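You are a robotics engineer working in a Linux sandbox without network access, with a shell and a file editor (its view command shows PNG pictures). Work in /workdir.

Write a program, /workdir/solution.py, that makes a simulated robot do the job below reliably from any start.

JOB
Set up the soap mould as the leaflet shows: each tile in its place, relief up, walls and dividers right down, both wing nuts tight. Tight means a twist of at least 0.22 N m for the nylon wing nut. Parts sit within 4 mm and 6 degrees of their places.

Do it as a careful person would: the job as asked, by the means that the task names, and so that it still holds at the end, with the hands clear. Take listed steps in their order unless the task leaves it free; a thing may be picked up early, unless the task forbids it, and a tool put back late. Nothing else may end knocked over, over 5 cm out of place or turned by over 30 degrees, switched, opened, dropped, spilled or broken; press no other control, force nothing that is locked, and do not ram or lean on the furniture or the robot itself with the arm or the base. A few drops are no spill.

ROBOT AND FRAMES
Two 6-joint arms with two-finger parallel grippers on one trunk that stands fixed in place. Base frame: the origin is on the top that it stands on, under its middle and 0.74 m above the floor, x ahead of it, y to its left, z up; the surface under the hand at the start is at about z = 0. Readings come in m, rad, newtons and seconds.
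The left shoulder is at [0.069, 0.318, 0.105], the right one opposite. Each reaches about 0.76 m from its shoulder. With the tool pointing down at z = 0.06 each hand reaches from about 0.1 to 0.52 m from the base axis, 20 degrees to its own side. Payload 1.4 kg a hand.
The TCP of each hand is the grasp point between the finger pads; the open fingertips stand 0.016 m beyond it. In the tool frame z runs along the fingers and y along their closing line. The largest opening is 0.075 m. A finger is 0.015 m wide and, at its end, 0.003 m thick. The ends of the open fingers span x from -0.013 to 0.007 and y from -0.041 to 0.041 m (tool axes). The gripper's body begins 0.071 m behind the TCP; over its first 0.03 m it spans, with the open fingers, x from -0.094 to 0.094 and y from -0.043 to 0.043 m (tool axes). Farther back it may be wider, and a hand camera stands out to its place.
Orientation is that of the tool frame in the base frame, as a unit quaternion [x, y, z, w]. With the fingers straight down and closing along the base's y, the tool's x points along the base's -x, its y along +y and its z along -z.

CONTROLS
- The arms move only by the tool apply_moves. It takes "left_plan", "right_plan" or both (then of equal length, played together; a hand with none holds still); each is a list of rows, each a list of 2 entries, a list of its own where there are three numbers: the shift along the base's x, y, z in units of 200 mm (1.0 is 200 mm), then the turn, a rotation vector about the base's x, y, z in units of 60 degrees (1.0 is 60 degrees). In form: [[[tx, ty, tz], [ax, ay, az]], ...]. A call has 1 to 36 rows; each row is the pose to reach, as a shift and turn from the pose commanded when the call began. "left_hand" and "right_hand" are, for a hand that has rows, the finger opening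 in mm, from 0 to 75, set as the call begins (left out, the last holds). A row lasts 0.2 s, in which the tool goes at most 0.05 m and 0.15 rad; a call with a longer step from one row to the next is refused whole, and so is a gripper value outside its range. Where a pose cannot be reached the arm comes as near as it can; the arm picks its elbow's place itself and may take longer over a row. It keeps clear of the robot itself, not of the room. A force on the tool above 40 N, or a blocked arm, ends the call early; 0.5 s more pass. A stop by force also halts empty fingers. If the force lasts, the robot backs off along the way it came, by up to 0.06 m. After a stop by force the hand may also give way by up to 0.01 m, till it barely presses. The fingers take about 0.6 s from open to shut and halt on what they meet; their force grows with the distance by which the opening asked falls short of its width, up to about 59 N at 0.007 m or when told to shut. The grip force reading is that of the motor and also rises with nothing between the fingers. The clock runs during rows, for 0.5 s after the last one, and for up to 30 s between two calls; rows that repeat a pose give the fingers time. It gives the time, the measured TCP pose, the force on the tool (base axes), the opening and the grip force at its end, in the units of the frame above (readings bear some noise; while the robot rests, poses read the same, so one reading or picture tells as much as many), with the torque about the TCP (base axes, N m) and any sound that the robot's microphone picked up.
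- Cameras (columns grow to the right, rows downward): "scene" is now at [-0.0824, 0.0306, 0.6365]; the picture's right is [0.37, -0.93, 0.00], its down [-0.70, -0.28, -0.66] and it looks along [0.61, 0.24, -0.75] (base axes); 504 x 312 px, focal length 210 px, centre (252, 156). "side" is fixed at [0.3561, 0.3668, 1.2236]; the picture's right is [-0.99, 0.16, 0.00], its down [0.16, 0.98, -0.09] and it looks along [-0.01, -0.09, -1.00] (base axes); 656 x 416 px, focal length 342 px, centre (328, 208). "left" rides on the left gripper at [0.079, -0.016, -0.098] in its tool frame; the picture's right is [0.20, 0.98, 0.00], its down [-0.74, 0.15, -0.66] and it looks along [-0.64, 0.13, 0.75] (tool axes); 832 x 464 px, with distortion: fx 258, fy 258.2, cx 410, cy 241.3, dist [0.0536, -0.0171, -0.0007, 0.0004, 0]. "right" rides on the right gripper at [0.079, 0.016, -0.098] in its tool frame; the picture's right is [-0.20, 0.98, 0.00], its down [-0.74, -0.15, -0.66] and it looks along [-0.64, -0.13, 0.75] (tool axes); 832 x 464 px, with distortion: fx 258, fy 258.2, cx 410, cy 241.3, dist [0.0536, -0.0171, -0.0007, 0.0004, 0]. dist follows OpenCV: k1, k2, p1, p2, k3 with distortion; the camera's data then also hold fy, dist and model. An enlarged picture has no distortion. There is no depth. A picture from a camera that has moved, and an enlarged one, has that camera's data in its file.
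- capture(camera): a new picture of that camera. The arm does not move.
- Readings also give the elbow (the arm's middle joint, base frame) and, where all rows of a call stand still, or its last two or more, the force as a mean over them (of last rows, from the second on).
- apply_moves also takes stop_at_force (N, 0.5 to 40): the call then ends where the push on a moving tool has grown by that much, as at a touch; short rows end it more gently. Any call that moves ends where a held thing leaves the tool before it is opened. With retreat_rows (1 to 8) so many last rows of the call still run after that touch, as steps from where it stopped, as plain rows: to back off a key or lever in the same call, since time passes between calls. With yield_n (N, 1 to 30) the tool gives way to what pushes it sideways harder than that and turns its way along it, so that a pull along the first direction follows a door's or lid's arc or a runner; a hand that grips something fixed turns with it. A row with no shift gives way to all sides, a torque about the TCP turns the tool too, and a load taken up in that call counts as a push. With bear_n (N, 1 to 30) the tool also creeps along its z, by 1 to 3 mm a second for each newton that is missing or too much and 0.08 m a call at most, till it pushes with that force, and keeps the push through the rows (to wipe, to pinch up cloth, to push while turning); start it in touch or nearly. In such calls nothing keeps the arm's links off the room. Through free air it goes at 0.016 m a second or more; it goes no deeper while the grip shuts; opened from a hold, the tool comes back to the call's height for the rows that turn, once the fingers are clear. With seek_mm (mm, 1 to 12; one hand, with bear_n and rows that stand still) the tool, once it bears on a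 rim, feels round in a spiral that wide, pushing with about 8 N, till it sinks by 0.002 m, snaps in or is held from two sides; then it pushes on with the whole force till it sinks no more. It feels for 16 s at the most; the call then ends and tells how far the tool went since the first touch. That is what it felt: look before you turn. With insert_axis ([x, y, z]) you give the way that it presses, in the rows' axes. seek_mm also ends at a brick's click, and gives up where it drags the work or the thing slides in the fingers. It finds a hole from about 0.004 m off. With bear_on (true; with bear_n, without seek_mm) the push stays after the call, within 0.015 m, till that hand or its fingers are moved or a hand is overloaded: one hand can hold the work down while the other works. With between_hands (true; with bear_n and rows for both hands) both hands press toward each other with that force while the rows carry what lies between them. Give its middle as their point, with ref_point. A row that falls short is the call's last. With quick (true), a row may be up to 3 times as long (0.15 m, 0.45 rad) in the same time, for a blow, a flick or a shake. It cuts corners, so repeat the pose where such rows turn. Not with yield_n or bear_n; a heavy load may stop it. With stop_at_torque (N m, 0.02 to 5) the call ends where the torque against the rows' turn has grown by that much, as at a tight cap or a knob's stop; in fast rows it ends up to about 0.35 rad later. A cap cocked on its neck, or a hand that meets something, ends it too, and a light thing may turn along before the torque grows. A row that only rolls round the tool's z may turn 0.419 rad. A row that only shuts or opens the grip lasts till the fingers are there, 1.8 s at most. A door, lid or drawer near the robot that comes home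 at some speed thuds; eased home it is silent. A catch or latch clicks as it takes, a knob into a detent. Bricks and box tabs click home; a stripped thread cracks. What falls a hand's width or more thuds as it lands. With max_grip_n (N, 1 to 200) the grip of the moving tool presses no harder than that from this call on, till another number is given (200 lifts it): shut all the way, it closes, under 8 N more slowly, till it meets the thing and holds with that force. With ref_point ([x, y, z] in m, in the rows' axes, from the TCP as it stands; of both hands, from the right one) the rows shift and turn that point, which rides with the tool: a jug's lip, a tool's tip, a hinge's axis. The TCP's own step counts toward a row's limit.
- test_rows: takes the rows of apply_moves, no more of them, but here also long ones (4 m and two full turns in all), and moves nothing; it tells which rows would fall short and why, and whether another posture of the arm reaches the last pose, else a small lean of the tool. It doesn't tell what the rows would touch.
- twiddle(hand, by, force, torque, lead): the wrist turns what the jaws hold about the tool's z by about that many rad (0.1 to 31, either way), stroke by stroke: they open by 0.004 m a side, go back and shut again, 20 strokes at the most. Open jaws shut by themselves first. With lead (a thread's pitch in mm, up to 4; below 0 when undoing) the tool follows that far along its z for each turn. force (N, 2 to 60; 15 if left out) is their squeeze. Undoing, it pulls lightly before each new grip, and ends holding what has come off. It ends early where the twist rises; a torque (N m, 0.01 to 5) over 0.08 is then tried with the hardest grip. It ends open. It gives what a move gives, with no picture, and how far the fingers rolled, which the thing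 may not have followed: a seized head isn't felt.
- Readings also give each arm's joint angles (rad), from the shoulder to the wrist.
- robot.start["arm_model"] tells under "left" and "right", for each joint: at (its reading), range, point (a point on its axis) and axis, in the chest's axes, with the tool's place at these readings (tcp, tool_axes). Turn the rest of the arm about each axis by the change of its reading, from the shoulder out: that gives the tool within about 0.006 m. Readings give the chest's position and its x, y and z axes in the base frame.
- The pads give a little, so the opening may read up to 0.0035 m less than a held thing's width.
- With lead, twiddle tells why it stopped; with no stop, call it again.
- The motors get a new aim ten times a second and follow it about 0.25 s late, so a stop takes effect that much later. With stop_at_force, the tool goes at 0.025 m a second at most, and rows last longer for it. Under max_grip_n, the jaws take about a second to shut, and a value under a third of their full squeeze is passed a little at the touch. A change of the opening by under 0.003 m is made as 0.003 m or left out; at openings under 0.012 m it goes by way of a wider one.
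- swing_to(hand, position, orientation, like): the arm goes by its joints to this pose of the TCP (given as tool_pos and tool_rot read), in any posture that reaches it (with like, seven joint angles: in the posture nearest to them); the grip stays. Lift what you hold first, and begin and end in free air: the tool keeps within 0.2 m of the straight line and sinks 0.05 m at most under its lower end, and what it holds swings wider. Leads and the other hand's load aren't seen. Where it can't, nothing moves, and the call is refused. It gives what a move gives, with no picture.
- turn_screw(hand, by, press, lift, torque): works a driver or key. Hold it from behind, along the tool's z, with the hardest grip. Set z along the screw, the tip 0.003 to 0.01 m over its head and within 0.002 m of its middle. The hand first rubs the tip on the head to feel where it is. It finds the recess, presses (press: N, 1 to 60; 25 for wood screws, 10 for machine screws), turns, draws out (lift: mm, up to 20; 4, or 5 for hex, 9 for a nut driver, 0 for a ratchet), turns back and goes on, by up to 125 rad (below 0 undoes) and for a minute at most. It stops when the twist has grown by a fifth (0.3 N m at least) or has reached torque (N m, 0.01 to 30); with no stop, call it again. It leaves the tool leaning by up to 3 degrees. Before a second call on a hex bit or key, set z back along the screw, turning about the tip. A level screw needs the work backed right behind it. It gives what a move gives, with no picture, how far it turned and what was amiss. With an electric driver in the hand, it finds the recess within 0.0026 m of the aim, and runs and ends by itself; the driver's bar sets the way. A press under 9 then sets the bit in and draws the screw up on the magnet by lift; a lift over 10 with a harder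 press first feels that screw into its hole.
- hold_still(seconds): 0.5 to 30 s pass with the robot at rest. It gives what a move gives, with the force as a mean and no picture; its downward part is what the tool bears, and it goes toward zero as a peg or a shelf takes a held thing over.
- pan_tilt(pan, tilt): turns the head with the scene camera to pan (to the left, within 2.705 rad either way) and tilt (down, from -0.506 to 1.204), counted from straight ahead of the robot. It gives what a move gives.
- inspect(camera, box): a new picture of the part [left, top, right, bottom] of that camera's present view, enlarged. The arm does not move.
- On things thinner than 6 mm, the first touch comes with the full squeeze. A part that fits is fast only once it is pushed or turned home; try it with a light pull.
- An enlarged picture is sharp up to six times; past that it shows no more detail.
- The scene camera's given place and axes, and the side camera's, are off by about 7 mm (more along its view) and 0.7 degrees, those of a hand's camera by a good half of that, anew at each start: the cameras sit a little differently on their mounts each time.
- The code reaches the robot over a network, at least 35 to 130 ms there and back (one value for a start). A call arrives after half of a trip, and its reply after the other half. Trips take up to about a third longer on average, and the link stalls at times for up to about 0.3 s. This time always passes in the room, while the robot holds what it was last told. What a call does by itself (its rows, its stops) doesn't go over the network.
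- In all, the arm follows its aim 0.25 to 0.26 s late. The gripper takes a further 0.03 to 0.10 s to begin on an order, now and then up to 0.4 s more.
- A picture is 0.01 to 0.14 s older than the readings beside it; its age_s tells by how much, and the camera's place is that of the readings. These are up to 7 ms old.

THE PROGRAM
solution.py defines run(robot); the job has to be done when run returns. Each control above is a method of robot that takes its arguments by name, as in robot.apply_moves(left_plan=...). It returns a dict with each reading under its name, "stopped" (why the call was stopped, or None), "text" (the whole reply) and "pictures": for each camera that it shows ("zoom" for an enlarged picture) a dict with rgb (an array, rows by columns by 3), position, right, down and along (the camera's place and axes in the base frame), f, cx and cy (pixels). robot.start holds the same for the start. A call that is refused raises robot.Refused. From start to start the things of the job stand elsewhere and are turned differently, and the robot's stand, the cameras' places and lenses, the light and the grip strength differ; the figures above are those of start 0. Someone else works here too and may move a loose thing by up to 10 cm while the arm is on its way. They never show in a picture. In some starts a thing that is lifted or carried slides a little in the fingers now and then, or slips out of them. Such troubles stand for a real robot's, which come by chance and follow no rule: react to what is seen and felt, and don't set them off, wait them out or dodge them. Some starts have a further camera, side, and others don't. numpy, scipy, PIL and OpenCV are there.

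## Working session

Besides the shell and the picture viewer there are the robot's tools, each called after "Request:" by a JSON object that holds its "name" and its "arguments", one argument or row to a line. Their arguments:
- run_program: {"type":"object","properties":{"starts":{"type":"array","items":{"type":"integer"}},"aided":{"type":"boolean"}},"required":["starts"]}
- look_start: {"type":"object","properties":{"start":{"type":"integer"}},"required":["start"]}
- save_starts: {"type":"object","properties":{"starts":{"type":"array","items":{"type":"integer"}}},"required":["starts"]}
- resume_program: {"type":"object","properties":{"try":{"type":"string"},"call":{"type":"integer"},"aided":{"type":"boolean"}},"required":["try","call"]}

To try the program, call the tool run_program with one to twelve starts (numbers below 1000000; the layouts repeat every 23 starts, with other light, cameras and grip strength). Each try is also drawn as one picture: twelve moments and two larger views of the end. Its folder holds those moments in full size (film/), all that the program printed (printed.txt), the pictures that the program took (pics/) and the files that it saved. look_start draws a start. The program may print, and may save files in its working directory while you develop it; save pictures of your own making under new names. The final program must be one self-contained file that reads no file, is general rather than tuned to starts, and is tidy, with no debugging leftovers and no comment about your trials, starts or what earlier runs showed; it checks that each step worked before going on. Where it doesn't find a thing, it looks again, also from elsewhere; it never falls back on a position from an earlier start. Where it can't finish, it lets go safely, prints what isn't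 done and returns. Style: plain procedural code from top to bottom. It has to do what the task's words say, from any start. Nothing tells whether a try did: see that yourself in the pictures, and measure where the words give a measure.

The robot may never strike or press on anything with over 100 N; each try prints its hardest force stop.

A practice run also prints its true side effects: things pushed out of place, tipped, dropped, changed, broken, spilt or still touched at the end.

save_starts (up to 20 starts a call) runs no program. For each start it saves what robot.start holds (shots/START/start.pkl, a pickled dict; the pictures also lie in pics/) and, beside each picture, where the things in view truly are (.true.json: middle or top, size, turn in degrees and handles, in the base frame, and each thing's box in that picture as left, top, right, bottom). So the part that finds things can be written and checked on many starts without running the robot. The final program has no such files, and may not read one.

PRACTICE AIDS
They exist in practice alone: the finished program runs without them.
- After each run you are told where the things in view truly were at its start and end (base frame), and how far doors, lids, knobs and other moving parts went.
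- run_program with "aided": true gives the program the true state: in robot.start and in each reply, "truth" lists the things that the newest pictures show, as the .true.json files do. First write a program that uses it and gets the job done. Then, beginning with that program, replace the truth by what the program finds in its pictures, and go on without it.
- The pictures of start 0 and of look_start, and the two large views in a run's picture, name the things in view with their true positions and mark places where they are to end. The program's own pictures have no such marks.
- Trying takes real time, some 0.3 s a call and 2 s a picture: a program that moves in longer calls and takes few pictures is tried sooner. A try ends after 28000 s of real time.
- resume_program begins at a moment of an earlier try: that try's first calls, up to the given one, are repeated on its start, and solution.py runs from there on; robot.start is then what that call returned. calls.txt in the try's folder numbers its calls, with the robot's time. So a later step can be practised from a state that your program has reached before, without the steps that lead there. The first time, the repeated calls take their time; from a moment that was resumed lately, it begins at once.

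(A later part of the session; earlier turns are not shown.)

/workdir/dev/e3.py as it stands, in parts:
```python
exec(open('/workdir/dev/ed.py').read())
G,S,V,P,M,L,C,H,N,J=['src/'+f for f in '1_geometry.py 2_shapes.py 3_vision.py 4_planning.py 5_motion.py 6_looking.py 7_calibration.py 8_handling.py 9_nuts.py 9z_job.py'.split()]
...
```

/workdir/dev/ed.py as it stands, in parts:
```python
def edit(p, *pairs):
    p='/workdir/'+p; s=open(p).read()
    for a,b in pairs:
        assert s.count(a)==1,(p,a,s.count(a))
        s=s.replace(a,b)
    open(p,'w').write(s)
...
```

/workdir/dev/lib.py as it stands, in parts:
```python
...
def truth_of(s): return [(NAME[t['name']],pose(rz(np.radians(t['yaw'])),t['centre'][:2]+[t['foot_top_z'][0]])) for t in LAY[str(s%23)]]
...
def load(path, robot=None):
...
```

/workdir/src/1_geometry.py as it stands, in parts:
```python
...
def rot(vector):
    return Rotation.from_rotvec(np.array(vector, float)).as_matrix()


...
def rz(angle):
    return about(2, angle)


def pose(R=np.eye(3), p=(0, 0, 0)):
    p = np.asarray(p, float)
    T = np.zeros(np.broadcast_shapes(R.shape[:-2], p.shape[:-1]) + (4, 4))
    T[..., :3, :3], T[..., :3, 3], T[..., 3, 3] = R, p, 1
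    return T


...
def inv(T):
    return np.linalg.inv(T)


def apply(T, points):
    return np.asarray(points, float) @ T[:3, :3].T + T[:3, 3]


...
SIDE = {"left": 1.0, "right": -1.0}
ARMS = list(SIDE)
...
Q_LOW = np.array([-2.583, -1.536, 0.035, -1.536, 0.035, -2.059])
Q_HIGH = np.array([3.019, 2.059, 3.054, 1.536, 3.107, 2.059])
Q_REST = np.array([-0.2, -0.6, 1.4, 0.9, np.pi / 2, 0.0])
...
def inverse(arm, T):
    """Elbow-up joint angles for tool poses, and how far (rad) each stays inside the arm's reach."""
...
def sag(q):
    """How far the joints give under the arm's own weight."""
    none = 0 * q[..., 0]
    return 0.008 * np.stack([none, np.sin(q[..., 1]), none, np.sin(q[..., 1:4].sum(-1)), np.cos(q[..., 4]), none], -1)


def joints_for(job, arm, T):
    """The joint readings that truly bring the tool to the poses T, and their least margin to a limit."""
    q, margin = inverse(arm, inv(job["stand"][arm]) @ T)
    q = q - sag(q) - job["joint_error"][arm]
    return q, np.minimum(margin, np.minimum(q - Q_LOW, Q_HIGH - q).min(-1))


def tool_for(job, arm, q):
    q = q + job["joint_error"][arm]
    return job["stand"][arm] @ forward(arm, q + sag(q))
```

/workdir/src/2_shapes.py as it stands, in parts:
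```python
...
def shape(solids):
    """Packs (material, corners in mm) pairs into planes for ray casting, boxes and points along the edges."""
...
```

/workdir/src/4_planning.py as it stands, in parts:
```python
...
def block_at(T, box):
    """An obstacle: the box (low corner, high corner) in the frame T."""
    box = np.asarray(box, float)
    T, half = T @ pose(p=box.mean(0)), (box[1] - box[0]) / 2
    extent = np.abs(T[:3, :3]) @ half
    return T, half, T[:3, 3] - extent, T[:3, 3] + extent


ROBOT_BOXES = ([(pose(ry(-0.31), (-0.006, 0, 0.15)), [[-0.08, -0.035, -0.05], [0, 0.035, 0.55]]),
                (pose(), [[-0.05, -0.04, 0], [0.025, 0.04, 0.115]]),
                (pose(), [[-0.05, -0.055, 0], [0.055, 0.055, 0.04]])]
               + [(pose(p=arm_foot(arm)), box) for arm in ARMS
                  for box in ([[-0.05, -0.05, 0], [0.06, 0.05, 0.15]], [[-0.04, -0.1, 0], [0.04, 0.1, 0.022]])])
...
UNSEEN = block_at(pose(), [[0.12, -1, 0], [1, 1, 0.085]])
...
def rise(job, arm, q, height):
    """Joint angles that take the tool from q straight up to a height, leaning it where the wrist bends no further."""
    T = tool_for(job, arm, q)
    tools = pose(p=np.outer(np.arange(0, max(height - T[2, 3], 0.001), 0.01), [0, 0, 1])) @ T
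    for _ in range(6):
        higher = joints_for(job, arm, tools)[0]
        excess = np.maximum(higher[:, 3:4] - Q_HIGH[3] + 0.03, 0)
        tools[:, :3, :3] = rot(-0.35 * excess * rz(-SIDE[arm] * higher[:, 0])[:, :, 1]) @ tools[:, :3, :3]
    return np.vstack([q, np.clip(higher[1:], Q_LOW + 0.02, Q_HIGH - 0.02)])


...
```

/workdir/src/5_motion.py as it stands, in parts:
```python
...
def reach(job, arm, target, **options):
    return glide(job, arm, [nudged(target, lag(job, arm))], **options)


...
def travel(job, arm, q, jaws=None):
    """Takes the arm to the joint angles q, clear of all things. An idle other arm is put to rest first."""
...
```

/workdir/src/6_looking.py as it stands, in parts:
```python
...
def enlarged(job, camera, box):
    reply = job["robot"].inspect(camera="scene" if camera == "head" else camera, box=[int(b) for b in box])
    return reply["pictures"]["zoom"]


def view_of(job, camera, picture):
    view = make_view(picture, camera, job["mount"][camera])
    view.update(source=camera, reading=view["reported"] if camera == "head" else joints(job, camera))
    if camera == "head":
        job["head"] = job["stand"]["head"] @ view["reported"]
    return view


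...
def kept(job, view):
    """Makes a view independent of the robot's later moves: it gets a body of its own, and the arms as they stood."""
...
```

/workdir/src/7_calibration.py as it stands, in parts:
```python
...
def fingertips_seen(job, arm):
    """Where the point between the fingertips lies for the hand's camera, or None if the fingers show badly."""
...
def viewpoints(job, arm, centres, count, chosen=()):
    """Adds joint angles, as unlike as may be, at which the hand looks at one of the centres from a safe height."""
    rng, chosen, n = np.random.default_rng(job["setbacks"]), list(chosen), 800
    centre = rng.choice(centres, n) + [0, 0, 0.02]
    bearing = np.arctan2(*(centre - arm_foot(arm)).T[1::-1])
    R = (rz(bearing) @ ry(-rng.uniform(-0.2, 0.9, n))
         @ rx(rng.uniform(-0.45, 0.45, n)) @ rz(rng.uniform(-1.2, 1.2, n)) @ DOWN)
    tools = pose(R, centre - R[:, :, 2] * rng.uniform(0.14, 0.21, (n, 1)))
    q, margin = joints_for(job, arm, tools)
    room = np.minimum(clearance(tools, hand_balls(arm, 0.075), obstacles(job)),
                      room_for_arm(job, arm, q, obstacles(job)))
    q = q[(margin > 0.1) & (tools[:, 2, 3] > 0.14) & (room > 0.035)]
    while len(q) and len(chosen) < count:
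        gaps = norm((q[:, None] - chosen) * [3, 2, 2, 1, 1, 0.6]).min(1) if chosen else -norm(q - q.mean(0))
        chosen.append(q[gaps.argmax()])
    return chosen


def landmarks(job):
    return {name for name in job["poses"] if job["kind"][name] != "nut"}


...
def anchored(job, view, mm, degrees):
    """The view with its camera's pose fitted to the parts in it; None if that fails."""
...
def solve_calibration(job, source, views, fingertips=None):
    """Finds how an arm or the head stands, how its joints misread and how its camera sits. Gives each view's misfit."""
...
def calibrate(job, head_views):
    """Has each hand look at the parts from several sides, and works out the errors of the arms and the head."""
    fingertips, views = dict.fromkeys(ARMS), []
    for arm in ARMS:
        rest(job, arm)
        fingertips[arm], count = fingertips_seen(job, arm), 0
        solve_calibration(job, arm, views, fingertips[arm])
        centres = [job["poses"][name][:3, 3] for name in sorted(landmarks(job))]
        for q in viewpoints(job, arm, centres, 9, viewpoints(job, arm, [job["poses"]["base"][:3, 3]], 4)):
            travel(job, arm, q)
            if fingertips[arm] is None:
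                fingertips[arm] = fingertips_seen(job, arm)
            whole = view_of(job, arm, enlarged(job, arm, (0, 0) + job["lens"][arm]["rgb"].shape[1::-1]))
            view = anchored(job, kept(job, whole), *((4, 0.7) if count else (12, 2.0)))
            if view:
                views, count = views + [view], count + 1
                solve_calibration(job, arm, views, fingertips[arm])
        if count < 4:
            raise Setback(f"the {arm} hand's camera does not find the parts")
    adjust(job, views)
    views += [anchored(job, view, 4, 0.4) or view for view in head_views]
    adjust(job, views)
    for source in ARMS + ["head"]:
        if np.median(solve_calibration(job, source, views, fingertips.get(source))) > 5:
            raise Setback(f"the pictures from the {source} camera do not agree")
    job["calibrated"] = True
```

View /workdir/dev/a.png

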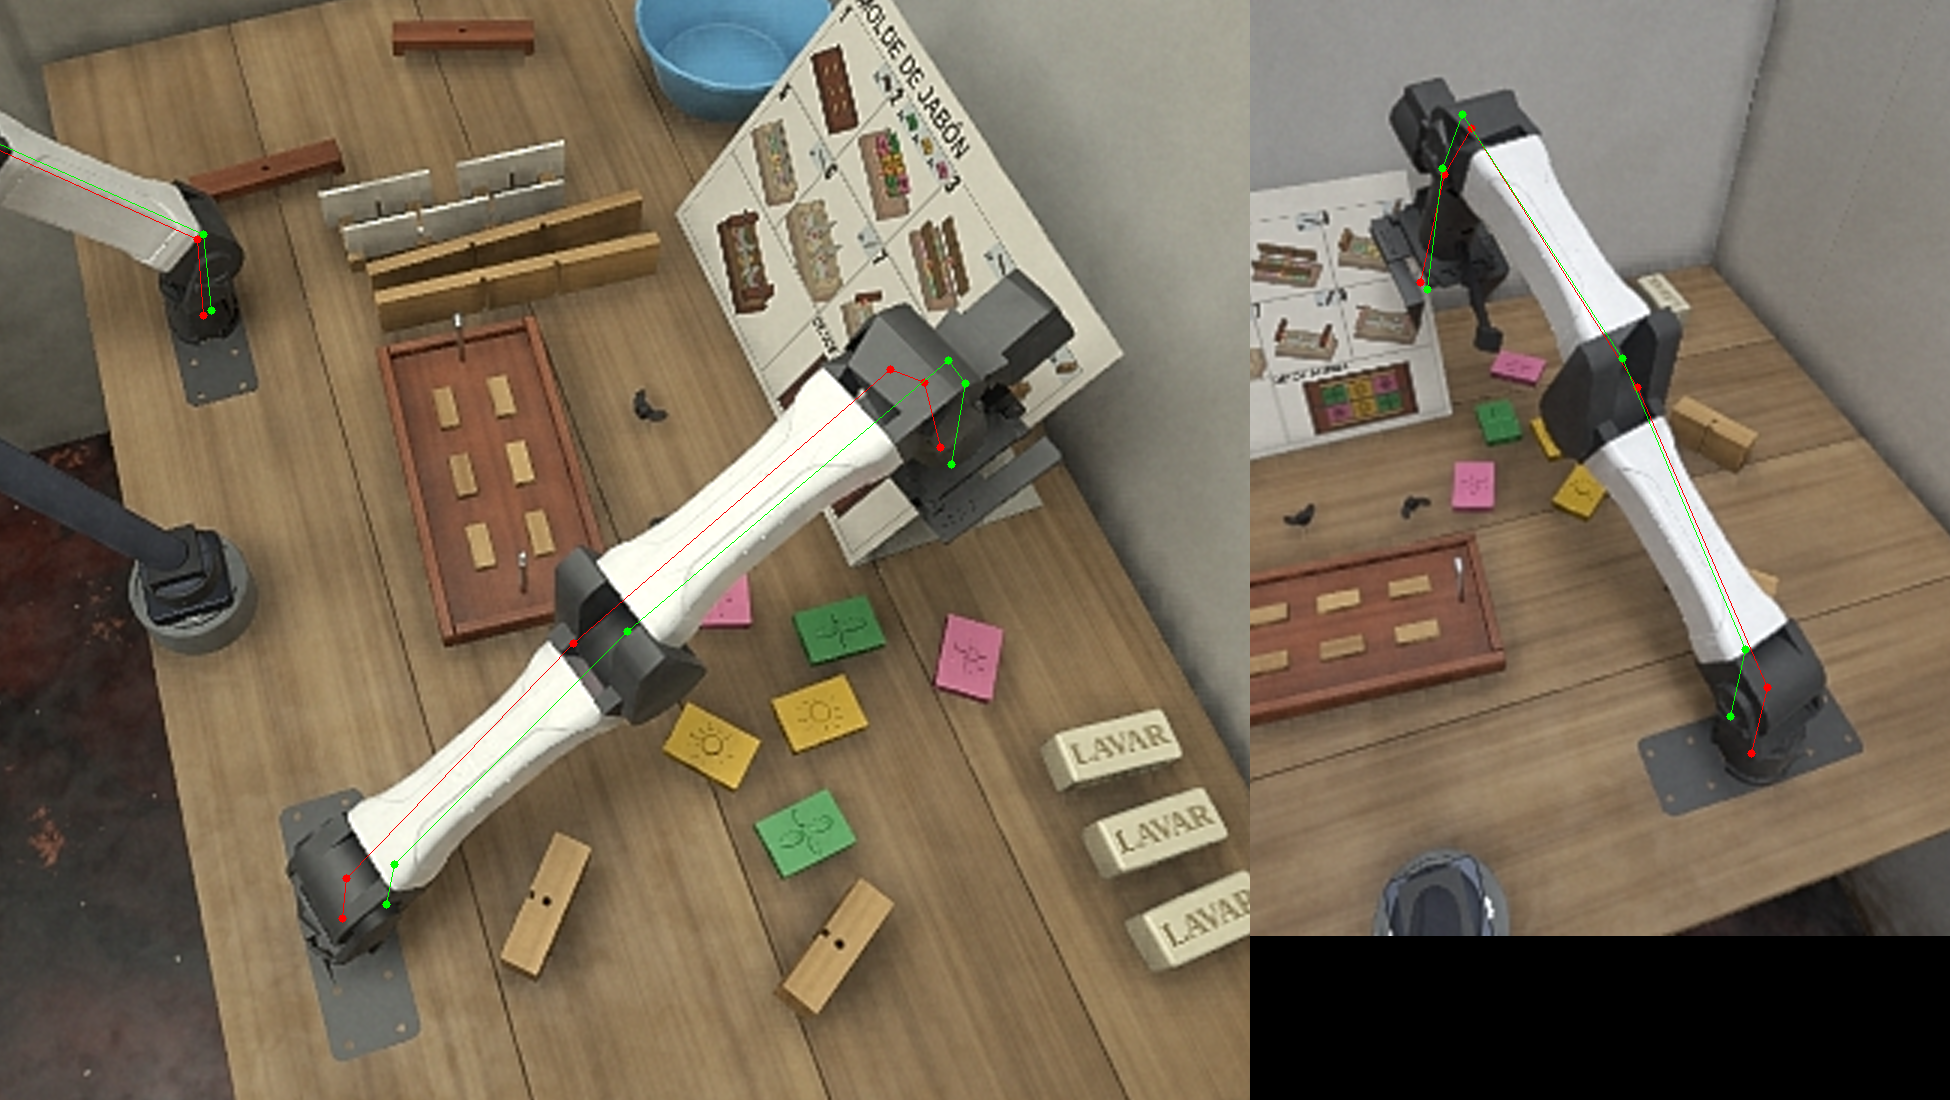

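```bash
cd /workdir && cat > dev/r8.py <<'E'
exec(open('/workdir/dev/lib.py').read())
np.set_printoptions(precision=3)
job=load('runs/057_start131/state_0139.pkl'); arm='right'
for q in ([0.009,0.604,0.899,1.363,1.168,-0.878],[0.009,0.302,0.913,1.42,1.567,0],[0.014,0.298,0.906,1.417,1.176,-0.874],
  [.009,.67,.726,1.175,1.169,-.885],[.009,.726,.627,1.225,1.169,-.885],[.009,.75,.583,1.236,1.169,-.885],[.009,.777,.522,1.196,1.169,-.885],[.01,.775,.586,1.176,1.169,-.885],
  [.009,.522,.456,1.117,1.557,0],[0.309, 0.817, 0.522, 1.101, 1.593, 0.061],[0.01,0.88,0.97,0.82,1.16,-0.87]):
    T=tool_for(job,arm,np.array(q)); qt,m=inverse(arm,T); print(q,'true',qt,'cos',round(0.97-m/1.5,3))
for f in sorted(glob.glob('runs/05[3-7]*/')):
    s=sorted(glob.glob(f+'state*'))
    if s:
        j=load(s[-1]); print(f[5:], *[f"{j['stand'][a][:3,3]*1e3} {np.degrees(j['calibration'][a]).round(1)}" for a in ARMS])
E
python3 dev/r8.py | sed 's/\([0-9]\.[0-9]\)[0-9][0-9] *\([-0-9 ]*[0-9]\.\)/\0/' | cut -c1-200
```

```text
[0.009, 0.604, 0.899, 1.363, 1.168, -0.878] true [ 0.002  0.912  0.382  1.71   1.161 -0.875] cos 0.992
[0.009, 0.302, 0.913, 1.42, 1.567, 0] true [-0.003  0.511  0.624  1.634  1.554  0.002] cos 0.927
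[0.014, 0.298, 0.906, 1.417, 1.176, -0.874] true [ 0.001  0.51   0.611  1.637  1.166 -0.873] cos 0.932
[0.009, 0.67, 0.726, 1.175, 1.169, -0.885] true [ 0.002  0.893  0.382  1.434  1.161 -0.877] cos 1.091
[0.009, 0.726, 0.627, 1.225, 1.169, -0.885] true [ 0.002  0.901  0.382  1.434  1.161 -0.877] cos 1.139
[0.009, 0.75, 0.583, 1.236, 1.169, -0.885] true [ 0.003  0.903  0.382  1.423  1.161 -0.877] cos 1.157
[0.009, 0.777, 0.522, 1.196, 1.169, -0.885] true [ 0.002  0.9    0.382  1.352  1.161 -0.876] cos 1.177
[0.01, 0.775, 0.586, 1.176, 1.169, -0.885] true [ 0.004  0.928  0.382  1.366  1.161 -0.876] cos 1.16
[0.009, 0.522, 0.456, 1.117, 1.557, 0] true [-0.003  0.625  0.382  1.228  1.543  0.012] cos 1.14
[0.309, 0.817, 0.522, 1.101, 1.593, 0.061] true [0.284 0.933 0.382 1.261 1.574 0.054] cos 1.172
[0.01, 0.88, 0.97, 0.82, 1.16, -0.87] true [ 0.008  1.171  0.451  1.186  1.154 -0.859] cos 0.978
053_start109/ [14.245  1.175  0.38 ] [ 0.4  0.7  0.8  2.5  2.4 -1.2] [3.722 2.072 1.611] [ 0.   0.2  0.4 -0.4  0.5 -0.1]
053_start110/ [-16.692  -5.473   1.365] [ 0.5  0.3  0.4 -3.   0.4  2.2] [ 4.076 -8.766 -0.789] [0.  0.3 0.9 2.2 0.8 4. ]
053_start112/ [ -0.753 -15.14    1.803] [-0.4  0.   0.5  0.  -0.4 -3.1] [ -3.424 -14.151   1.566] [-0.   0.7  0.5 -2.  -1.9 -1. ]
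053_start113/ [-10.609   3.273   2.48 ] [ 0.4  0.2  0.7 -2.9  1.   3.4] [-3.998  0.733  0.548] [-0.3  0.8  0.2 -0.8 -1.1  1.7]
053_start114/ [-8.268 -0.582  2.393] [ 0.5  0.1 -0.1 -3.  -0.1 -0.2] [ 4.955 -1.502 -1.685] [-1.   0.5  0.7  0.6 -1.2  1.9]
053_start129/ [-8.787 -1.879  1.881] [-0.2  0.3 -0.  -1.7 -0.6  2.8] [ 3.329 -9.85   1.341] [-0.2  0.5  0.4 -0.6 -2.7  2.2]
054_start115/ [-10.01    4.374   0.165] [-0.   0.9  0.3 -2.7  1.   2. ] [ 2.748  0.095 -0.05 ] [ 0.5  0.7  0.   0.3 -0.   3.4]
054_start116/ [2.754 0.837 2.61 ] [-0.5  0.2  0.9 -2.3 -1.4  0.9] [9.684 0.605 0.807] [ 0.1  0.9  0.5 -0.4  0.5 -3.8]
054_start117/ [-8.34  -4.261 -0.409] [ 0.3  0.6  0.  -3.   0.1  1.7] [-5.533 -2.952  2.128] [-0.3  0.8  0.4 -2.1  0.1 -0.9]
054_start118/ [4.014 0.388 1.385] [ 0.4  0.8  1.1 -0.3  0.7  1.9] [ 8.229 -2.031  0.09 ] [-0.9  0.9  0.8  1.9 -1.3 -1.4]
054_start119/ [ 9.852 -6.947  2.415] [-0.   0.4  0.9 -0.4  0.  -2.8] [15.899 -8.88  -0.443] [-0.7  1.1  0.6  1.  -0.9  1.3]
054_start120/ [13.792 -1.153 -2.865] [-0.6  0.5  0.9  2.4 -1.3  0.2] [-5.406 -2.821  3.883] [ 0.8  0.5  0.6 -2.4  2.5  2. ]
055_start118/ [4.014 0.388 1.385] [ 0.4  0.8  1.1 -0.3  0.7  1.9] [ 8.229 -2.031  0.09 ] [-0.9  0.9  0.8  1.9 -1.3 -1.4]
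056_start121/ [3.661 1.332 0.42 ] [ 0.1 -0.1  0.5 -1.7 -1.1  1.8] [-3.947  0.971  0.518] [-0.1  0.6 -0.2 -2.   1.3  0.1]
056_start122/ [8.07  7.69  2.561] [-0.6  1.   1.1  0.  -1.7  4.4] [15.092  2.424  1.73 ] [0.3 0.4 0.8 2.5 1.8 0.5]
056_start123/ [ 10.474 -10.474   1.895] [ 0.1  0.5  0.6 -0.2  2.2 -4.9] [ 8.912 -7.897  1.329] [-0.6  0.6  0.7 -1.3 -1.8 -0.3]
056_start124/ [18.174 -0.772 -0.423] [-0.8  0.3  0.4  1.9 -1.4 -2.4] [11.84  -3.242  4.232] [-0.5  0.4  0.7 -1.1 -2.   1.1]
056_start125/ [ 2.991 -2.962 -1.614] [-0.3  0.4  0.4  1.2  0.2 -0.2] [-4.372 -3.961  2.431] [ 0.6  0.6  0.5 -1.6  1.7  3. ]
056_start126/ [15.874  4.723  2.101] [-0.6  0.   0.9  0.4 -4.  -2.3] [10.765  2.552  2.153] [-1.   0.3  1.5 -0.6 -0.7 -2.8]
057_start127/ [ 6.888 -2.756  0.147] [-0.2  0.9  0.6  0.6  0.4 -2.9] [ 1.587 -0.744 -0.498] [-0.1  0.6 -0.1 -0.3 -0.3  0.4]
057_start128/ [-4.757 -5.45  -0.099] [-0.4  0.3  0.7 -0.6 -0.5 -0.1] [ 0.922 -6.4    1.504] [ 0.1  0.4  1.2 -0.6 -1.4 -2.7]
057_start130/ [21.432  6.98  -0.627] [-0.8  0.9  0.6  0.1  1.2  1.6] [40.533  4.087  1.692] [ 0.2 -0.   1.5  2.8  0.   0.6]
057_start131/ [6.951 2.268 0.184] [ 0.1  0.6  0.6 -1.8 -0.4 -1.8] [33.264  0.151  2.789] [-0.4  0.3  1.4  6.1  0.2  0.6]
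057_start132/ [11.402 -9.808 -0.049] [ 0.5  0.7  0.8  2.3  2.4 -1.4] [ 0.556 -9.685  1.264] [ 0.2 -0.1  0.5 -0.5  0.5 -0. ]
057_start133/ [-5.587  7.48   0.671] [ 0.6  0.3  0.3 -2.9  0.4  2. ] [12.488  3.468  0.006] [-0.5  0.4  0.9  2.2  0.8  4.4]
```

```bash
cd /workdir && cat > dev/r8.py <<'E'
exec(open('/workdir/dev/lib.py').read())
R=[]
for f in sorted(glob.glob('runs/05[3467]*/')):
    s=sorted(glob.glob(f+'state*'))
    j=load(s[0]); n=int(f.split('start')[1][:-1]); b=[T for k,T in truth_of(n) if k=='base'][0]
    e=(j['poses']['base'][:2,3]-b[:2,3])*1e3
    h=(apply(j['stand']['head'],b[:3,3])-b[:3,3])[:2]*1e3
    R.append(np.r_[e,e-h,e-np.mean([j['stand'][a][:2,3] for a in ARMS],0)*1e3])
R=np.array(R); print('none, head, arms rms',np.sqrt((R**2).mean(0)),np.abs(R).max(0))
E
python3 dev/r8.py; grep -n 'viewpoints\|"stand"\|Q_HIGH\|Q_LOW' src/*.py | cut -c1-170; grep -n 'solve_calibration right' runs/057_start130/trace.txt | tail -2 | cut -c1-200
```

```text
none, head, arms rms [6.74 5.08 1.03 3.31 5.4  2.67] [20.31 10.74  2.55  7.5  11.99  5.58]
src/1_geometry.py:93:Q_LOW = np.array([-2.583, -1.536, 0.035, -1.536, 0.035, -2.059])
src/1_geometry.py:94:Q_HIGH = np.array([3.019, 2.059, 3.054, 1.536, 3.107, 2.059])
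src/1_geometry.py:150:    q, margin = inverse(arm, inv(job["stand"][arm]) @ T)
src/1_geometry.py:152:    return q, np.minimum(margin, np.minimum(q - Q_LOW, Q_HIGH - q).min(-1))
src/1_geometry.py:157:    return job["stand"][arm] @ forward(arm, q + sag(q))
src/4_planning.py:66:    frames = job["stand"][arm] @ links(arm, q + job["joint_error"][arm])
src/4_planning.py:76:    stand = pose(p=np.mean([job["stand"][arm][:3, 3] for arm in ARMS], 0))
src/4_planning.py:105:    _, fore, wrist = (job["stand"][arm] @ T for T in links(arm, q + job["joint_error"][arm]))
src/4_planning.py:115:        excess = np.maximum(higher[:, 3:4] - Q_HIGH[3] + 0.03, 0)
src/4_planning.py:117:    return np.vstack([q, np.clip(higher[1:], Q_LOW + 0.02, Q_HIGH - 0.02)])
src/5_motion.py:46:    path = [job["command"][arm]] + [np.clip(q, Q_LOW + 0.005, Q_HIGH - 0.005) for q in path]
src/5_motion.py:180:    travel(job, arm, np.clip(joints_for(job, arm, T)[0], Q_LOW + 0.01, Q_HIGH - 0.01), jaws)
src/6_looking.py:26:        job["head"] = job["stand"]["head"] @ view["reported"]
src/6_looking.py:58:    frames = job["stand"][arm] @ [pose(p=arm_foot(arm)), *links(arm, joints(job, arm) + job["joint_error"][arm])]
src/7_calibration.py:21:def viewpoints(job, arm, centres, count, chosen=()):
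src/7_calibration.py:84:        job["stand"][source] = nudged(np.eye(4), stand)
src/7_calibration.py:89:            T = job["stand"][source] @ view["reading"] if source == "head" else tool_for(job, source, view["reading"])
src/7_calibration.py:105:        view["pose"] = job["stand"]["head"] @ view["reading"] @ job["mount"]["head"] @ inv(view["mount"])
src/7_calibration.py:117:        for q in viewpoints(job, arm, centres, 9, viewpoints(job, arm, [job["poses"]["base"][:3, 3]], 4)):
src/7z_fallen.py:124:        for q in [] if views or holds(job, arm) else viewpoints(job, arm, [centre], 3)[1:]:
69:73 solve_calibration right [1.6 1.6 2.8 1.6 1.9 1.2 2.5 1.6 3.2] dq[0.2 -0.1 1.5 2.9 0. 0.6] stand[40.6 4. 1.7 -0.1 -0.3 0.9] mount[2. 1.2 -4.5 0.3 -0.4 0.1]
75:73 solve_calibration right [1.6 1.4 2.9 1.7 1.6 1.3 2.5 1.4 3. ] dq[0.2 0. 1.5 2.8 0. 0.6] stand[40.5 4.1 1.7 -0.1 -0.3 0.9] mount[2. 1.2 -4.5 0.4 -0.3 0. ]
```

```bash
cd /workdir && cat src/8_handling.py
```

```text
# ---------------------------------------------------------------- taking and placing

def yaw_spread(kind, mm):
    return np.degrees(mm / 1000 / norm(SHAPES[kind]["box"][1, :2]))


def sight(job, arm, name):
    """Fits a part that is about to be taken, and where the hand truly is, to a picture from that hand."""
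    kind = job["kind"][name]
    view = look(job, arm, outline(job, name, margin=0.012))
    scene, before = scene_now(job)
    frame, roll = pose(rz(heading(before[name])), before[name][:3, 3]), 12 if lies_flat(kind, before[name]) else 0.3
    tries = []
    for mm in (3, 1.5, 8):
        if job["held"]:
            poses = search([view], scene, before, [name], {name}, mm, 0.7 * mm)
            lying = prior(name, None, poses[name], 4, 3)
        else:
            poses = search([view], scene, before, [name], {name}, (mm, mm, 1),
                           (0.3, roll, yaw_spread(kind, mm * 0.7)), frame)
            poses[name] = right_way_round([view], scene, poses, name, kind)
            sunk = apply(before[name], middle(kind))[2] - apply(poses[name], middle(kind))[2]
            lying = belief(job, name, dict(poses, **{name: shift(0, 0, sunk) @ poses[name]}))
        result = fit([view], scene, poses, [belief(job, arm, poses), lying], {name})
        tries.append((shows(job, result, name), result))
        if tries[-1][0] > 0.7:
            break
    merit, result = best_of(tries)
    if merit > (0.5 if kind == "nut" else 0.4):
        return adopt(job, result, [name], arm)
    raise Setback(f"the {kind} is not where it was seen")


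def grip(job, name, grasp):
    """Brings the open fingers around a part that has just been sighted, and shuts them on it."""
    kind, arm, T = job["kind"][name], grasp["arm"], job["poses"][name]
    target = as_gripped(kind, T) @ grasp["tool"]
    low = lies_flat(kind, T) or outline(job, name)[:, 2].max() < 0.008
    if low:
        line_up(job, arm, shift(0, 0, 0.008) @ target, target[None, :3, 3], 0.001)
        lower(job, arm, shift(0, 0, -0.004) @ target)
    else:
        near = target @ shift(0, 0, -0.02)
        line_up(job, arm, near, near[None, :3, 3], 0.0012, target[:3, 2])
        reach(job, arm, target, step=0.006, stop_at_force=18)
        for _ in range(4):
            error = offset(target, tool(job, arm))[:3]
            if max(abs(error[2]), abs(error @ target[:3, 2])) > 0.0015:
                reach(job, arm, target, step=0.006, stop_at_force=18)
    if norm(offset(target, tool(job, arm))[:3] * [1, 1, 0.65 if low else 1]) > 0.005:
        raise Setback(f"the fingers do not get around the {kind}")
    set_jaws(job, arm, 0)
    width, rough = opening(job, arm), grasp["index"] is None
    if width < 0.001 or not (rough or -0.005 < width - grasp["width"] < 0.002):
        raise Setback(f"the fingers shut to {width * 1000:.1f} mm on the {kind}")
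    slip = offset(inv(tool(job, arm)) @ target, np.eye(4)) * [1, 0, 1, 0, 1, 0]
    in_hand = inv(tool(job, arm)) @ T if rough else nudged(np.eye(4), slip) @ inv(grasp["tool"])
    least_opening = max(width - 0.008, width / 3) * (0.15 if rough else 1)
    job["held"] = dict(grasp, name=name, in_hand=in_hand, checked=False, setbacks=0, least_opening=least_opening)


def pick(job, plan):
    """Takes the part and lifts it, unless it is a wall that needs just a push. Gives False if a new plan is needed."""
    name, grasp = plan["name"], plan["grasp"]
    kind, arm, planned = job["kind"][name], grasp["arm"], job["poses"][name]
    target = as_gripped(kind, planned) @ grasp["tool"]
    travel_to(job, arm, target @ BACK_OFF, jaws_for(arm, target, grasp["width"], obstacles(job, [name])))
    job["doubted"].add(name)
    if on_mould(job, name):
        locate(job, arm, name, planned)
    else:
        sight(job, arm, name)
    if apart(kind, planned, job["poses"][name]) < 0.008:
        grip(job, name, grasp)
    job["doubted"].remove(name)
    if not job["held"]:
        return False
    if kind == "wall" and "seat" in plan and sits_in(job, name, plan["seat"], 0.002):
        return True
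    lift = 0.03
    if on_mould(job, name):
        lift = np.clip(STUD_TOP / 1000 - outline(job, name)[:, 2].min(), lift,
                       ENTRY[kind] + 0.01 + lift * (kind in TILES + ("nut",)))
    stopped = glide(job, arm, [shift(0, 0, lift) @ tool(job, arm)], step=0.01)
    if stopped:
        raise Setback(f"lifting the {kind} was stopped: {stopped}")
    return True


def on_mould(job, name):
    """Whether some of a part lies over the mould's base."""
    points = apply(inv(job["poses"]["base"]) @ job["poses"][name], SHAPES[job["kind"][name]]["points"])
    return (np.abs(points[:, :2]) < SHAPES["base"]["box"][1, :2] - 0.003).all(1).any()


def hand_over(job, plan):
    """Holds the part out, has the other hand take it, and lets go."""
    name, given, grasp = plan["name"], job["held"], plan["next grasp"]
    giver, taker, back = given["arm"], grasp["arm"], shift(0, 0, -HAND_OVER_BACK)
    travel_to(job, giver, plan["goal"] @ inv(given["in_hand"]))
    travel_to(job, taker, job["poses"][name] @ grasp["tool"] @ back, grasp["width"] + HAND_OVER_GAP)
    sight(job, taker, name)
    grip(job, name, grasp)
    set_jaws(job, giver, given["width"] + HAND_OVER_GAP)
    glide(job, giver, [aim(job, giver) @ back], step=0.008)
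    rest(job, giver)


def locate(job, arm, name, goal):
    """Fits the hand, the mould and a part that is held or just put down to pictures from the hand and the head."""
    held = job["held"] is not None
    scene, before = scene_now(job)
    points = np.vstack([outline(job, name, goal, 0.012), outline(job, name, before[name])])
    face(job, np.vstack([outline(job, "base"), points]))
    along = (points - goal[:3, 3]) @ goal[:3, 0]
    groups = [points[along < 0], points[along > 0]] if np.ptp(along) > 0.2 else [points]
    views = [look(job, arm, points)] + [look(job, "head", group) for group in groups]
    if job["kind"][name] == "nut":
        views.append(look(job, arm, outline(job, "base")))
    scene, before = scene_now(job)
    bodies = [other for other in mould(job) if other != name] + [name]
    priors = [belief(job, body, before) for body in [arm, "head"] + bodies]
    tries = []
    for spread in (0, 1, 3, 6):
        poses = before
        if spread:
            poses = search(views[:1], scene, poses, [arm] + [name] * held,
                           set(bodies[:-1]), 1.5 * spread, 0.2 * spread, frame=goal)
            poses = search(views, scene, poses, [name], {name}, np.multiply(spread, (2, 0.3, 2) if held else 1.5),
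                           np.multiply(spread, (0.5, 2.5, 0.5) if held else 1.5), frame=poses[arm] if held else None)
        result = fit(views, scene, poses, priors, set(bodies))
        tries.append((min(shows(job, result, name), total_share(result, bodies[:-1])) - 0.01 * spread, result))
        if tries[-1][0] > (0.6 if spread else 0.7):
            break
    merit, result = best_of(tries)
    if merit < 0.4:
        raise Setback(f"the {job['kind'][name]} or the mould is not where it should be")
    adopt(job, result, bodies, arm)


def placed_of(job, kind):
    return [job["poses"][name] for name in job["placed"] if job["kind"][name] == kind]


def wall_faces(job, goal):
    """For each wall, how far to the side of an end block's seat its inner face stands."""
    ends = [(k * STUD_X / 1000, -0.007, 0.025) for k in (-1, 1)]
    return {name: min(apply(inv(goal) @ job["poses"][name], ends), key=norm)[1]
            for name in job["placed"] if job["kind"][name] == "wall"}


def aimed(job, goal, kind, T):
    """Where to take a part that is at T and goes to goal, allowing for how the walls, grooves and slots stand."""
    if kind == "block" and T[2, 3] - goal[2, 3] < ENTRY[kind] - 0.003:
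        return goal @ shift(0, np.clip(1.5 * sum(wall_faces(job, goal).values()), -0.0015, 0.0015), 0)
    if kind not in DIVIDERS:
        return goal
    to_goal = inv(goal)
    if kind == "long divider":
        ends = np.array([apply(to_goal @ T, (-0.0125, 0, 0.04)) for T in placed_of(job, "block")])
        by_blocks, by_walls = ends[:, 0].mean(), np.mean([(to_goal @ T)[0, 3] for T in placed_of(job, "wall")])
        along = np.clip(by_walls, by_blocks - 0.0005, by_blocks + 0.0005)
    else:
        def nearest(T, y):
            return min(apply(to_goal @ T, [(k * GROOVE_X / 1000, y, 0.04) for k in (-1, 1)]), key=lambda p: abs(p[1]))
        slot = nearest(placed_of(job, "long divider")[0], 0)
        ends, along = np.array([nearest(T, -0.0045) for T in placed_of(job, "wall")] + [slot]), slot[0]
    slope, across = np.polyfit(ends[:, 0], ends[:, 1], 1)
    return goal @ pose(rz(slope), (along, across, 0))


def scrub(job, arm, kind, size):
    """Rubs and rocks the held part, along and across itself, while it bears lightly on what it has caught on."""
    start, t = aim(job, arm), np.arange(1, 37) / 36
    T, half = start @ job["held"]["in_hand"], SHAPES[kind]["box"][1, :2]
    long, short, up = T[:3, half.argmax()], T[:3, half.argmin()], np.array([0, 0, 1])
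    rock, swivel = np.cross(up, long) * 0.6 * (kind != "nut") / max(half.max(), 0.05), up * 0.5 / max(half.max(), 0.08)
    phases = 2 * np.pi * np.outer(t, (3, 3, 4, 2.5)) + [0, np.pi / 2, 0, 0]
    waves = size * np.minimum(4 * np.minimum(t, 1 - t), 1)[:, None] * np.sin(phases)
    rows = [pose(p=a * long + c * short) @ turned(start, rot(b * rock + d * swivel), apply(T, middle(kind)))
            for a, b, c, d in waves]
    play(job, arm, joints_for(job, arm, np.array(rows))[0])


def let_go(job):
    """Opens the fingers and draws them back along their length."""
    held = job["held"]
    name, arm = held["name"], held["arm"]
    T = tool(job, arm)
    job["poses"][name], job["held"] = T @ held["in_hand"], None
    job["doubted"].add(name)
    set_jaws(job, arm, jaws_for(arm, T, held["width"], obstacles(job, [name])))
    glide(job, arm, [aim(job, arm) @ BACK_OFF], step=0.008)


def misfit(kind, T, goal):
    """How far a part's corners lie beside, and above, where they would be at the goal."""
    corners = corners_of(SHAPES[kind]["box"])
    gap = apply(T, corners) - apply(nearest_alike(kind, goal, T), corners)
    return norm(gap[:, :2]).max(), gap[:, 2].max()


def next_stop(kind, top):
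    """The height at which to look whether the part has got past the next edge."""
    ahead = [height for height in CATCHES[kind] if top > height - 0.0045]
    return max(min(ahead[0], top) - 0.006, 0) if ahead and kind != "wall" else 0


def work_in(job, arm, name, on_base):
    """Brings the held part from over its seat right down into it, edge by edge, and tries again where it catches."""
    kind, rng = job["kind"][name], np.random.default_rng(job["setbacks"])
    stop, trim, misses, jams, unsure = None, None, 0, 0, True
    while misses < 10:
        if unsure:
            locate(job, arm, name, job["poses"]["base"] @ on_base)
            job["held"]["checked"] = True
        T = tool(job, arm) @ job["held"]["in_hand"]
        goal = aimed(job, job["poses"]["base"] @ on_base, kind, T)
        target, top = goal @ inv(job["held"]["in_hand"]), misfit(kind, T, goal)[1]
        beside = stop is not None and norm(offset(T, goal)[:2]) > (0.003 if kind == "nut" else 0.006)
        caught = beside or (stop is not None and top > stop + 0.004)
        past_last_edge = (top < CATCHES[kind][-1] - 0.0005
                          and norm(offset(T, goal)[:2]) < (0.0015 if kind in ("nut", "wall") else 0.003))
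        if stop == 0 and (not caught or misses >= 2 and past_last_edge):
            return
        on_walls = caught and kind == "block" and abs(top - CATCHES[kind][1]) < 0.005
        misses, jams = misses + caught, jams + on_walls
        if jams == 3:
            faces = wall_faces(job, job["poses"]["base"] @ on_base)
            del job["placed"][min(faces, key=lambda wall: abs(faces[wall]))]
            raise Setback("a wall stands too far in for the end block")
        if caught and misses % 2 and not (beside or on_walls):
            scrub(job, arm, kind, 0.003 if kind == "nut" else 0.006)
        else:
            if caught or stop is None:
                lift = 0.008 + beside * max(ENTRY[kind] - top, 0)
                top = ENTRY[kind] + 0.004 if beside else top
                over = shift(0, 0, min(top + 0.002, ENTRY[kind]) + 0.004)
                target = pose(p=np.r_[rng.normal(size=2) * 0.0006 * (misses > 2), 0]) @ target
                if caught:
                    glide(job, arm, [nudged(shift(0, 0, lift) @ tool(job, arm), trim)], step=0.006)
                bore_first = kind in ("block", "cleat", "nut") and top > ENTRY[kind] - 0.004
                feet = apply(over @ goal, corners_of(SHAPES[kind]["box"] * [1, 1, 0]) * (not bore_first))
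                line_up(job, arm, over @ target, feet, 0.0005 if kind in DIVIDERS + ("nut",) else 0.0008, trim=trim)
                trim = lag(job, arm)
            stop = next_stop(kind, top)
        above = lower(job, arm, shift(0, 0, stop - 0.002 * (stop == 0)) @ target, press=2.5 if kind == "nut" else 4)
        unsure = above > 0.003 + 0.002 * (stop == 0) or kind in DIVIDERS + ("wall", "nut")
    raise Setback(f"the {kind} does not go in")


def push_outward(job, arm, name, seat):
    """Sets a wall that is down right against the base's rim, to leave room for the end blocks."""
    for push in (0.009, 0.011, 0.013):
        goal, T = job["poses"]["base"] @ seat, tool(job, arm)
        wall = nearest_alike("wall", T @ job["held"]["in_hand"], goal)
        if push > 0.01 and apply(inv(goal) @ wall, [(-0.13, 0, 0), (0.13, 0, 0)])[:, 1].min() > -0.0005:
            return
        square = turned(T, rz(heading(goal @ inv(wall))), T[:3, 3])
        eased = nudged(shift(0, 0, 0.003) @ square, job["hanging"]["lag"])
        for share in (0, 0.35, 0.7, 1):
            glide(job, arm, [pose(p=share * push * goal[:3, 1]) @ eased], step=0.003)
            eased[2, 3] -= 1.5 * max(tool(job, arm)[2, 3] - T[2, 3] - 0.001, 0)
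        if lower(job, arm, pose(p=0.003 * goal[:3, 1] - [0, 0, 0.001]) @ square) > 0.0035:
            work_in(job, arm, name, inv(job["poses"]["base"]) @ nearest_alike("wall", goal, T @ job["held"]["in_hand"]))
        locate(job, arm, name, goal)


def put_in(job, plan):
    name, arm, seat = plan["name"], plan["grasp"]["arm"], plan["seat"]
    kind, on_base = job["kind"][name], inv(job["poses"]["base"]) @ plan["goal"]
    if kind != "wall" or not sits_in(job, name, seat, 0.002):
        clear_of_studs = shift(-0.1 * seat[0, 3] * (kind in TILES), 0,
                               ENTRY[kind] + (0.032 if kind == "long divider" else 0.018))
        travel_to(job, arm, job["poses"]["base"] @ clear_of_studs @ on_base @ inv(job["held"]["in_hand"]))
        work_in(job, arm, name, on_base)
    if kind == "wall":
        push_outward(job, arm, name, seat)
    ease_off(job, arm, 0.003 * (kind == "wall") * (job["poses"]["base"] @ seat)[:3, 1])
    let_go(job)
    job["placed"][name], job["poses"][name] = seat, job["poses"]["base"] @ on_base
    if kind != "nut":
        locate(job, arm, name, job["poses"][name])
        if not sits_in(job, name, seat):
            raise Setback(f"the {kind} is not right down in its place")
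    job["doubted"].remove(name)
    job["failed"].pop(kind, None)


def sits_in(job, name, seat, slack=0.0):
    kind, T = job["kind"][name], inv(job["poses"]["base"]) @ job["poses"][name]
    if kind == "nut":
        return norm(offset(T, seat)[:2]) < 0.005 and T[2, 2] > 0.9 and abs(T[2, 3] - seat[2, 3]) < 0.01
    beside, above = misfit(kind, T, seat)
    return beside < 0.0035 + slack and above < 0.0025 + slack


def put_down(job, plan):
    """Stands the held part on the bench, to take it again in another way."""
    name, arm = plan["name"], plan["grasp"]["arm"]
    target = plan["goal"] @ inv(job["held"]["in_hand"])
    travel_to(job, arm, shift(0, 0, 0.025) @ target)
    line_up(job, arm, shift(0, 0, 0.012) @ target, target[None, :3, 3], 0.002)
    lower(job, arm, shift(0, 0, -0.002) @ target, press=2.5)
    ease_off(job, arm)
    let_go(job)
    job["poses"][name] = levelled(job["kind"][name], job["poses"][name])[0]
    if "rough" not in plan:
        job["doubted"].remove(name)
```

```bash
cd /workdir && cp -r src dev/src_057 && sed -n 50,66p src/6_looking.py && sed -n 115,135p src/7z_fallen.py && python3 - <<'E'
exec(open('/workdir/dev/ed.py').read())
edit('src/1_geometry.py',('''def joints_for(job, arm, T):
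    """The joint readings that truly bring the tool to the poses T, and their least margin to a limit."""
    q, margin = inverse(arm, inv(job["stand"][arm]) @ T)
    q = q - sag(q) - job["joint_error"][arm]
    return q, np.minimum(margin, np.minimum(q - Q_LOW, Q_HIGH - q).min(-1))
''','''def read_and_true_joints(job, arm, T):
    """For tool poses: the joint angles as they read and as they truly are, and how far each set stays inside reach."""
    (q, margin), (true_q, true_margin) = (inverse(arm, inv(job["stand"][source]) @ T) for source in (arm, "head"))
    return np.array([q - sag(q) - job["joint_error"][arm], true_q]), np.array([margin, true_margin])


def joints_for(job, arm, T):
    """The joint readings that truly bring the tool to the poses T, and the least margin to a limit."""
    q, margin = read_and_true_joints(job, arm, T)
    return q[0], np.minimum(margin, np.minimum(q - Q_LOW, Q_HIGH - q).min(-1)).min(0)
'''))
edit('src/4_planning.py',('''    stand = pose(p=np.mean([job["stand"][arm][:3, 3] for arm in ARMS], 0))
    blocks = [block_at(stand @ T, box) for T, box in ROBOT_BOXES] + job["walls"] + [UNSEEN] * (not job["calibrated"])
''','''    blocks = [block_at(job["stand"]["head"] @ T, box) for T, box in ROBOT_BOXES]
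    blocks += job["walls"] + [UNSEEN] * (not job["calibrated"])
'''),('''    """Joint angles that take the tool from q straight up to a height, leaning it where the wrist bends no further."""
    T = tool_for(job, arm, q)
    tools = pose(p=np.outer(np.arange(0, max(height - T[2, 3], 0.001), 0.01), [0, 0, 1])) @ T
    for _ in range(6):
        higher = joints_for(job, arm, tools)[0]
        excess = np.maximum(higher[:, 3:4] - Q_HIGH[3] + 0.03, 0)
        tools[:, :3, :3] = rot(-0.35 * excess * rz(-SIDE[arm] * higher[:, 0])[:, :, 1]) @ tools[:, :3, :3]
    return np.vstack([q, np.clip(higher[1:], Q_LOW + 0.02, Q_HIGH - 0.02)])
''','''    """Joint angles that take the tool from q straight up to a height.

    It leans where the wrist would bend to its limit or the elbow would come nearly straight."""
    T = tool_for(job, arm, q)
    lifts = np.arange(0, max(height - T[2, 3], 0.001), 0.01)
    tools = pose(p=np.outer(lifts, [0, 0, 1])) @ T
    for _ in range(12):
        higher = read_and_true_joints(job, arm, tools)[0]
        strain = np.array([higher[..., 3] - Q_HIGH[3] + 0.03, 0.6 * (0.65 - higher[..., 2])]).max(1)
        excess = np.maximum(strain - np.maximum(strain[:, :1] - 3 * lifts, 0), 0).max(0)
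        tools[:, :3, :3] = rot(-0.3 * excess[:, None] * rz(-SIDE[arm] * higher[0, :, 0])[:, :, 1]) @ tools[:, :3, :3]
    return np.vstack([q, np.clip(higher[0, 1:], Q_LOW + 0.02, Q_HIGH - 0.02)])
'''))
edit('src/7_calibration.py',('''def viewpoints(job, arm, centres, count, chosen=()):
    """Adds joint angles, as unlike as may be, at which the hand looks at one of the centres from a safe height."""
    rng, chosen, n = np.random.default_rng(job["setbacks"]), list(chosen), 800
''','''def viewpoints(job, arm, centres, count, earlier=()):
    """Joint angles, as unlike each other and the earlier ones as may be, to look at a centre from a safe height."""
    rng, chosen, n = np.random.default_rng(job["setbacks"]), list(earlier), 800
'''),('''    while len(q) and len(chosen) < count:
''','''    while len(q) and len(chosen) < len(earlier) + count:
'''),('''        chosen.append(q[gaps.argmax()])
    return chosen
''','''        chosen.append(q[gaps.argmax()])
    return chosen[len(earlier):]
'''),('''        fingertips[arm], count = fingertips_seen(job, arm), 0
        solve_calibration(job, arm, views, fingertips[arm])
        centres = [job["poses"][name][:3, 3] for name in sorted(landmarks(job))]
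        for q in viewpoints(job, arm, centres, 9, viewpoints(job, arm, [job["poses"]["base"][:3, 3]], 4)):
            travel(job, arm, q)
            if fingertips[arm] is None:
                fingertips[arm] = fingertips_seen(job, arm)
            whole = view_of(job, arm, enlarged(job, arm, (0, 0) + job["lens"][arm]["rgb"].shape[1::-1]))
            view = anchored(job, kept(job, whole), *((4, 0.7) if count else (12, 2.0)))
            if view:
                views, count = views + [view], count + 1
                solve_calibration(job, arm, views, fingertips[arm])
''','''        fingertips[arm], count, visited = fingertips_seen(job, arm), 0, []
        solve_calibration(job, arm, views, fingertips[arm])
        for names in [["base"]] * 4 + [sorted(landmarks(job))] * 5:
            visited += viewpoints(job, arm, [job["poses"][name][:3, 3] for name in names], 1, visited)
            travel(job, arm, visited[-1] if visited else Q_REST)
            if fingertips[arm] is None:
                fingertips[arm] = fingertips_seen(job, arm)
            whole = view_of(job, arm, enlarged(job, arm, (0, 0) + job["lens"][arm]["rgb"].shape[1::-1]))
            view = anchored(job, kept(job, whole), *((4, 0.7) if count else (12, 2.0)))
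            if view:
                views, count = views + [view], count + 1
                solve_calibration(job, arm, views, fingertips[arm])
'''))
E
cat dev/r2.py
```

```text
def outline(job, name, T=None, margin=0.0):
    box = SHAPES[job["kind"][name]]["box"] + np.outer([-1, 1], [margin, margin, margin])
    return apply(job["poses"][name] if T is None else T, corners_of(box))


def link_masks(job, arm):
    frames = job["stand"][arm] @ [pose(p=arm_foot(arm)), *links(arm, joints(job, arm) + job["joint_error"][arm])]
    return [("bench", mask, T) for mask, T in zip([FOOT_MASK, LINK_MASK, LINK_MASK, WRIST_MASK], frames)]


def bench_scene(job):
    return [(name, SHAPES[job["kind"][name]], np.eye(4)) for name in job["poses"]]


def scene_now(job):
            tries.append((likely * shows(job, result, name) * min(result["count"][name] / 60, 1) ** 0.3,
                          result["poses"][name]))
    return best_of(tries)


def close_views(job, centre):
    """Pictures of a place from the nearer hand, taken from two sides and fitted to the known parts."""
    views = []
    for arm in sorted(ARMS, key=lambda arm: norm(centre - arm_foot(arm))):
        for q in [] if views or holds(job, arm) else viewpoints(job, arm, [centre], 3)[1:]:
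            travel(job, arm, q, 0.075)
            view = kept(job, look(job, arm, centre + corners_of(np.array([[-0.12, -0.12, 0], [0.12, 0.12, 0.04]]))))
            result = fit([view], bench_scene(job), poses_with(job, [view]),
                         [prior(view["body"], None, view["pose"], 1, 0.2)], landmarks(job), (5, 3))
            views.append(with_materials(job, dict(view, pose=result["poses"][view["body"]])))
    return views


def track_down(job, name, views, guesses):
    """Looks for a part however it lies: first in the head's views, then from close by. Says whether it was found."""
    kind, last = job["kind"][name], job["last seen"].get(name, job["poses"]["base"])
exec(open('/workdir/dev/lib.py').read())
def case(path):
    job=load(path)
    seats=open_seats(job); due=[n for n in parts(job) if n not in job['placed'] and job['kind'][n] in dict(seats)]
    plan=plan_move(job,due,seats); name=plan['name']; g=plan['grasp']; arm=g['arm']; kind=job['kind'][name]
    start=joints_for(job,arm,shift(0,0,0.025)@job['poses'][name]@g['tool'])[0]
    up=ENTRY[kind]+0.018 if 'seat' in plan else 0.025
    end=joints_for(job,arm,shift(0,0,up)@plan['goal']@g['tool'])[0]
    balls=np.vstack([hand_balls(arm,g['width']),part_balls(kind,inv(g['tool']))])
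    return job,name,g,arm,start,end,balls,obstacles(job,[name])
if __name__=='__main__':
  for path in sys.argv[1:]:
    job,name,g,arm,start,end,balls,around=case(path)
    t=time.time(); p,room=route(job,arm,start,end,balls,around); 
    print(name,arm,g['index'],start,end,f'{time.time()-t:.1f}s',len(p),room.min(),room.argmin())
    k=room.argmin(); T=tool_for(job,arm,p[k:k+1]); print('q',p[k],'tool',T[0,:3,3])
    nh=len(hand_balls(arm,g['width']))
    for i,b in enumerate(around['blocks']):
        a={'blocks':[b]}
        r=[clearance(T,balls[:nh],a,bench=False)[0],clearance(T,balls[nh:],a,bench=False)[0],room_for_arm(job,arm,p[k:k+1],a)[0]]
        if min(r)<0.02: print(i,b[2],b[3],np.array(r)*1e3)
    a={'clutter':around['clutter']}; print('clutter',clearance(T,balls,a),room_for_arm(job,arm,p[k:k+1],a))
```

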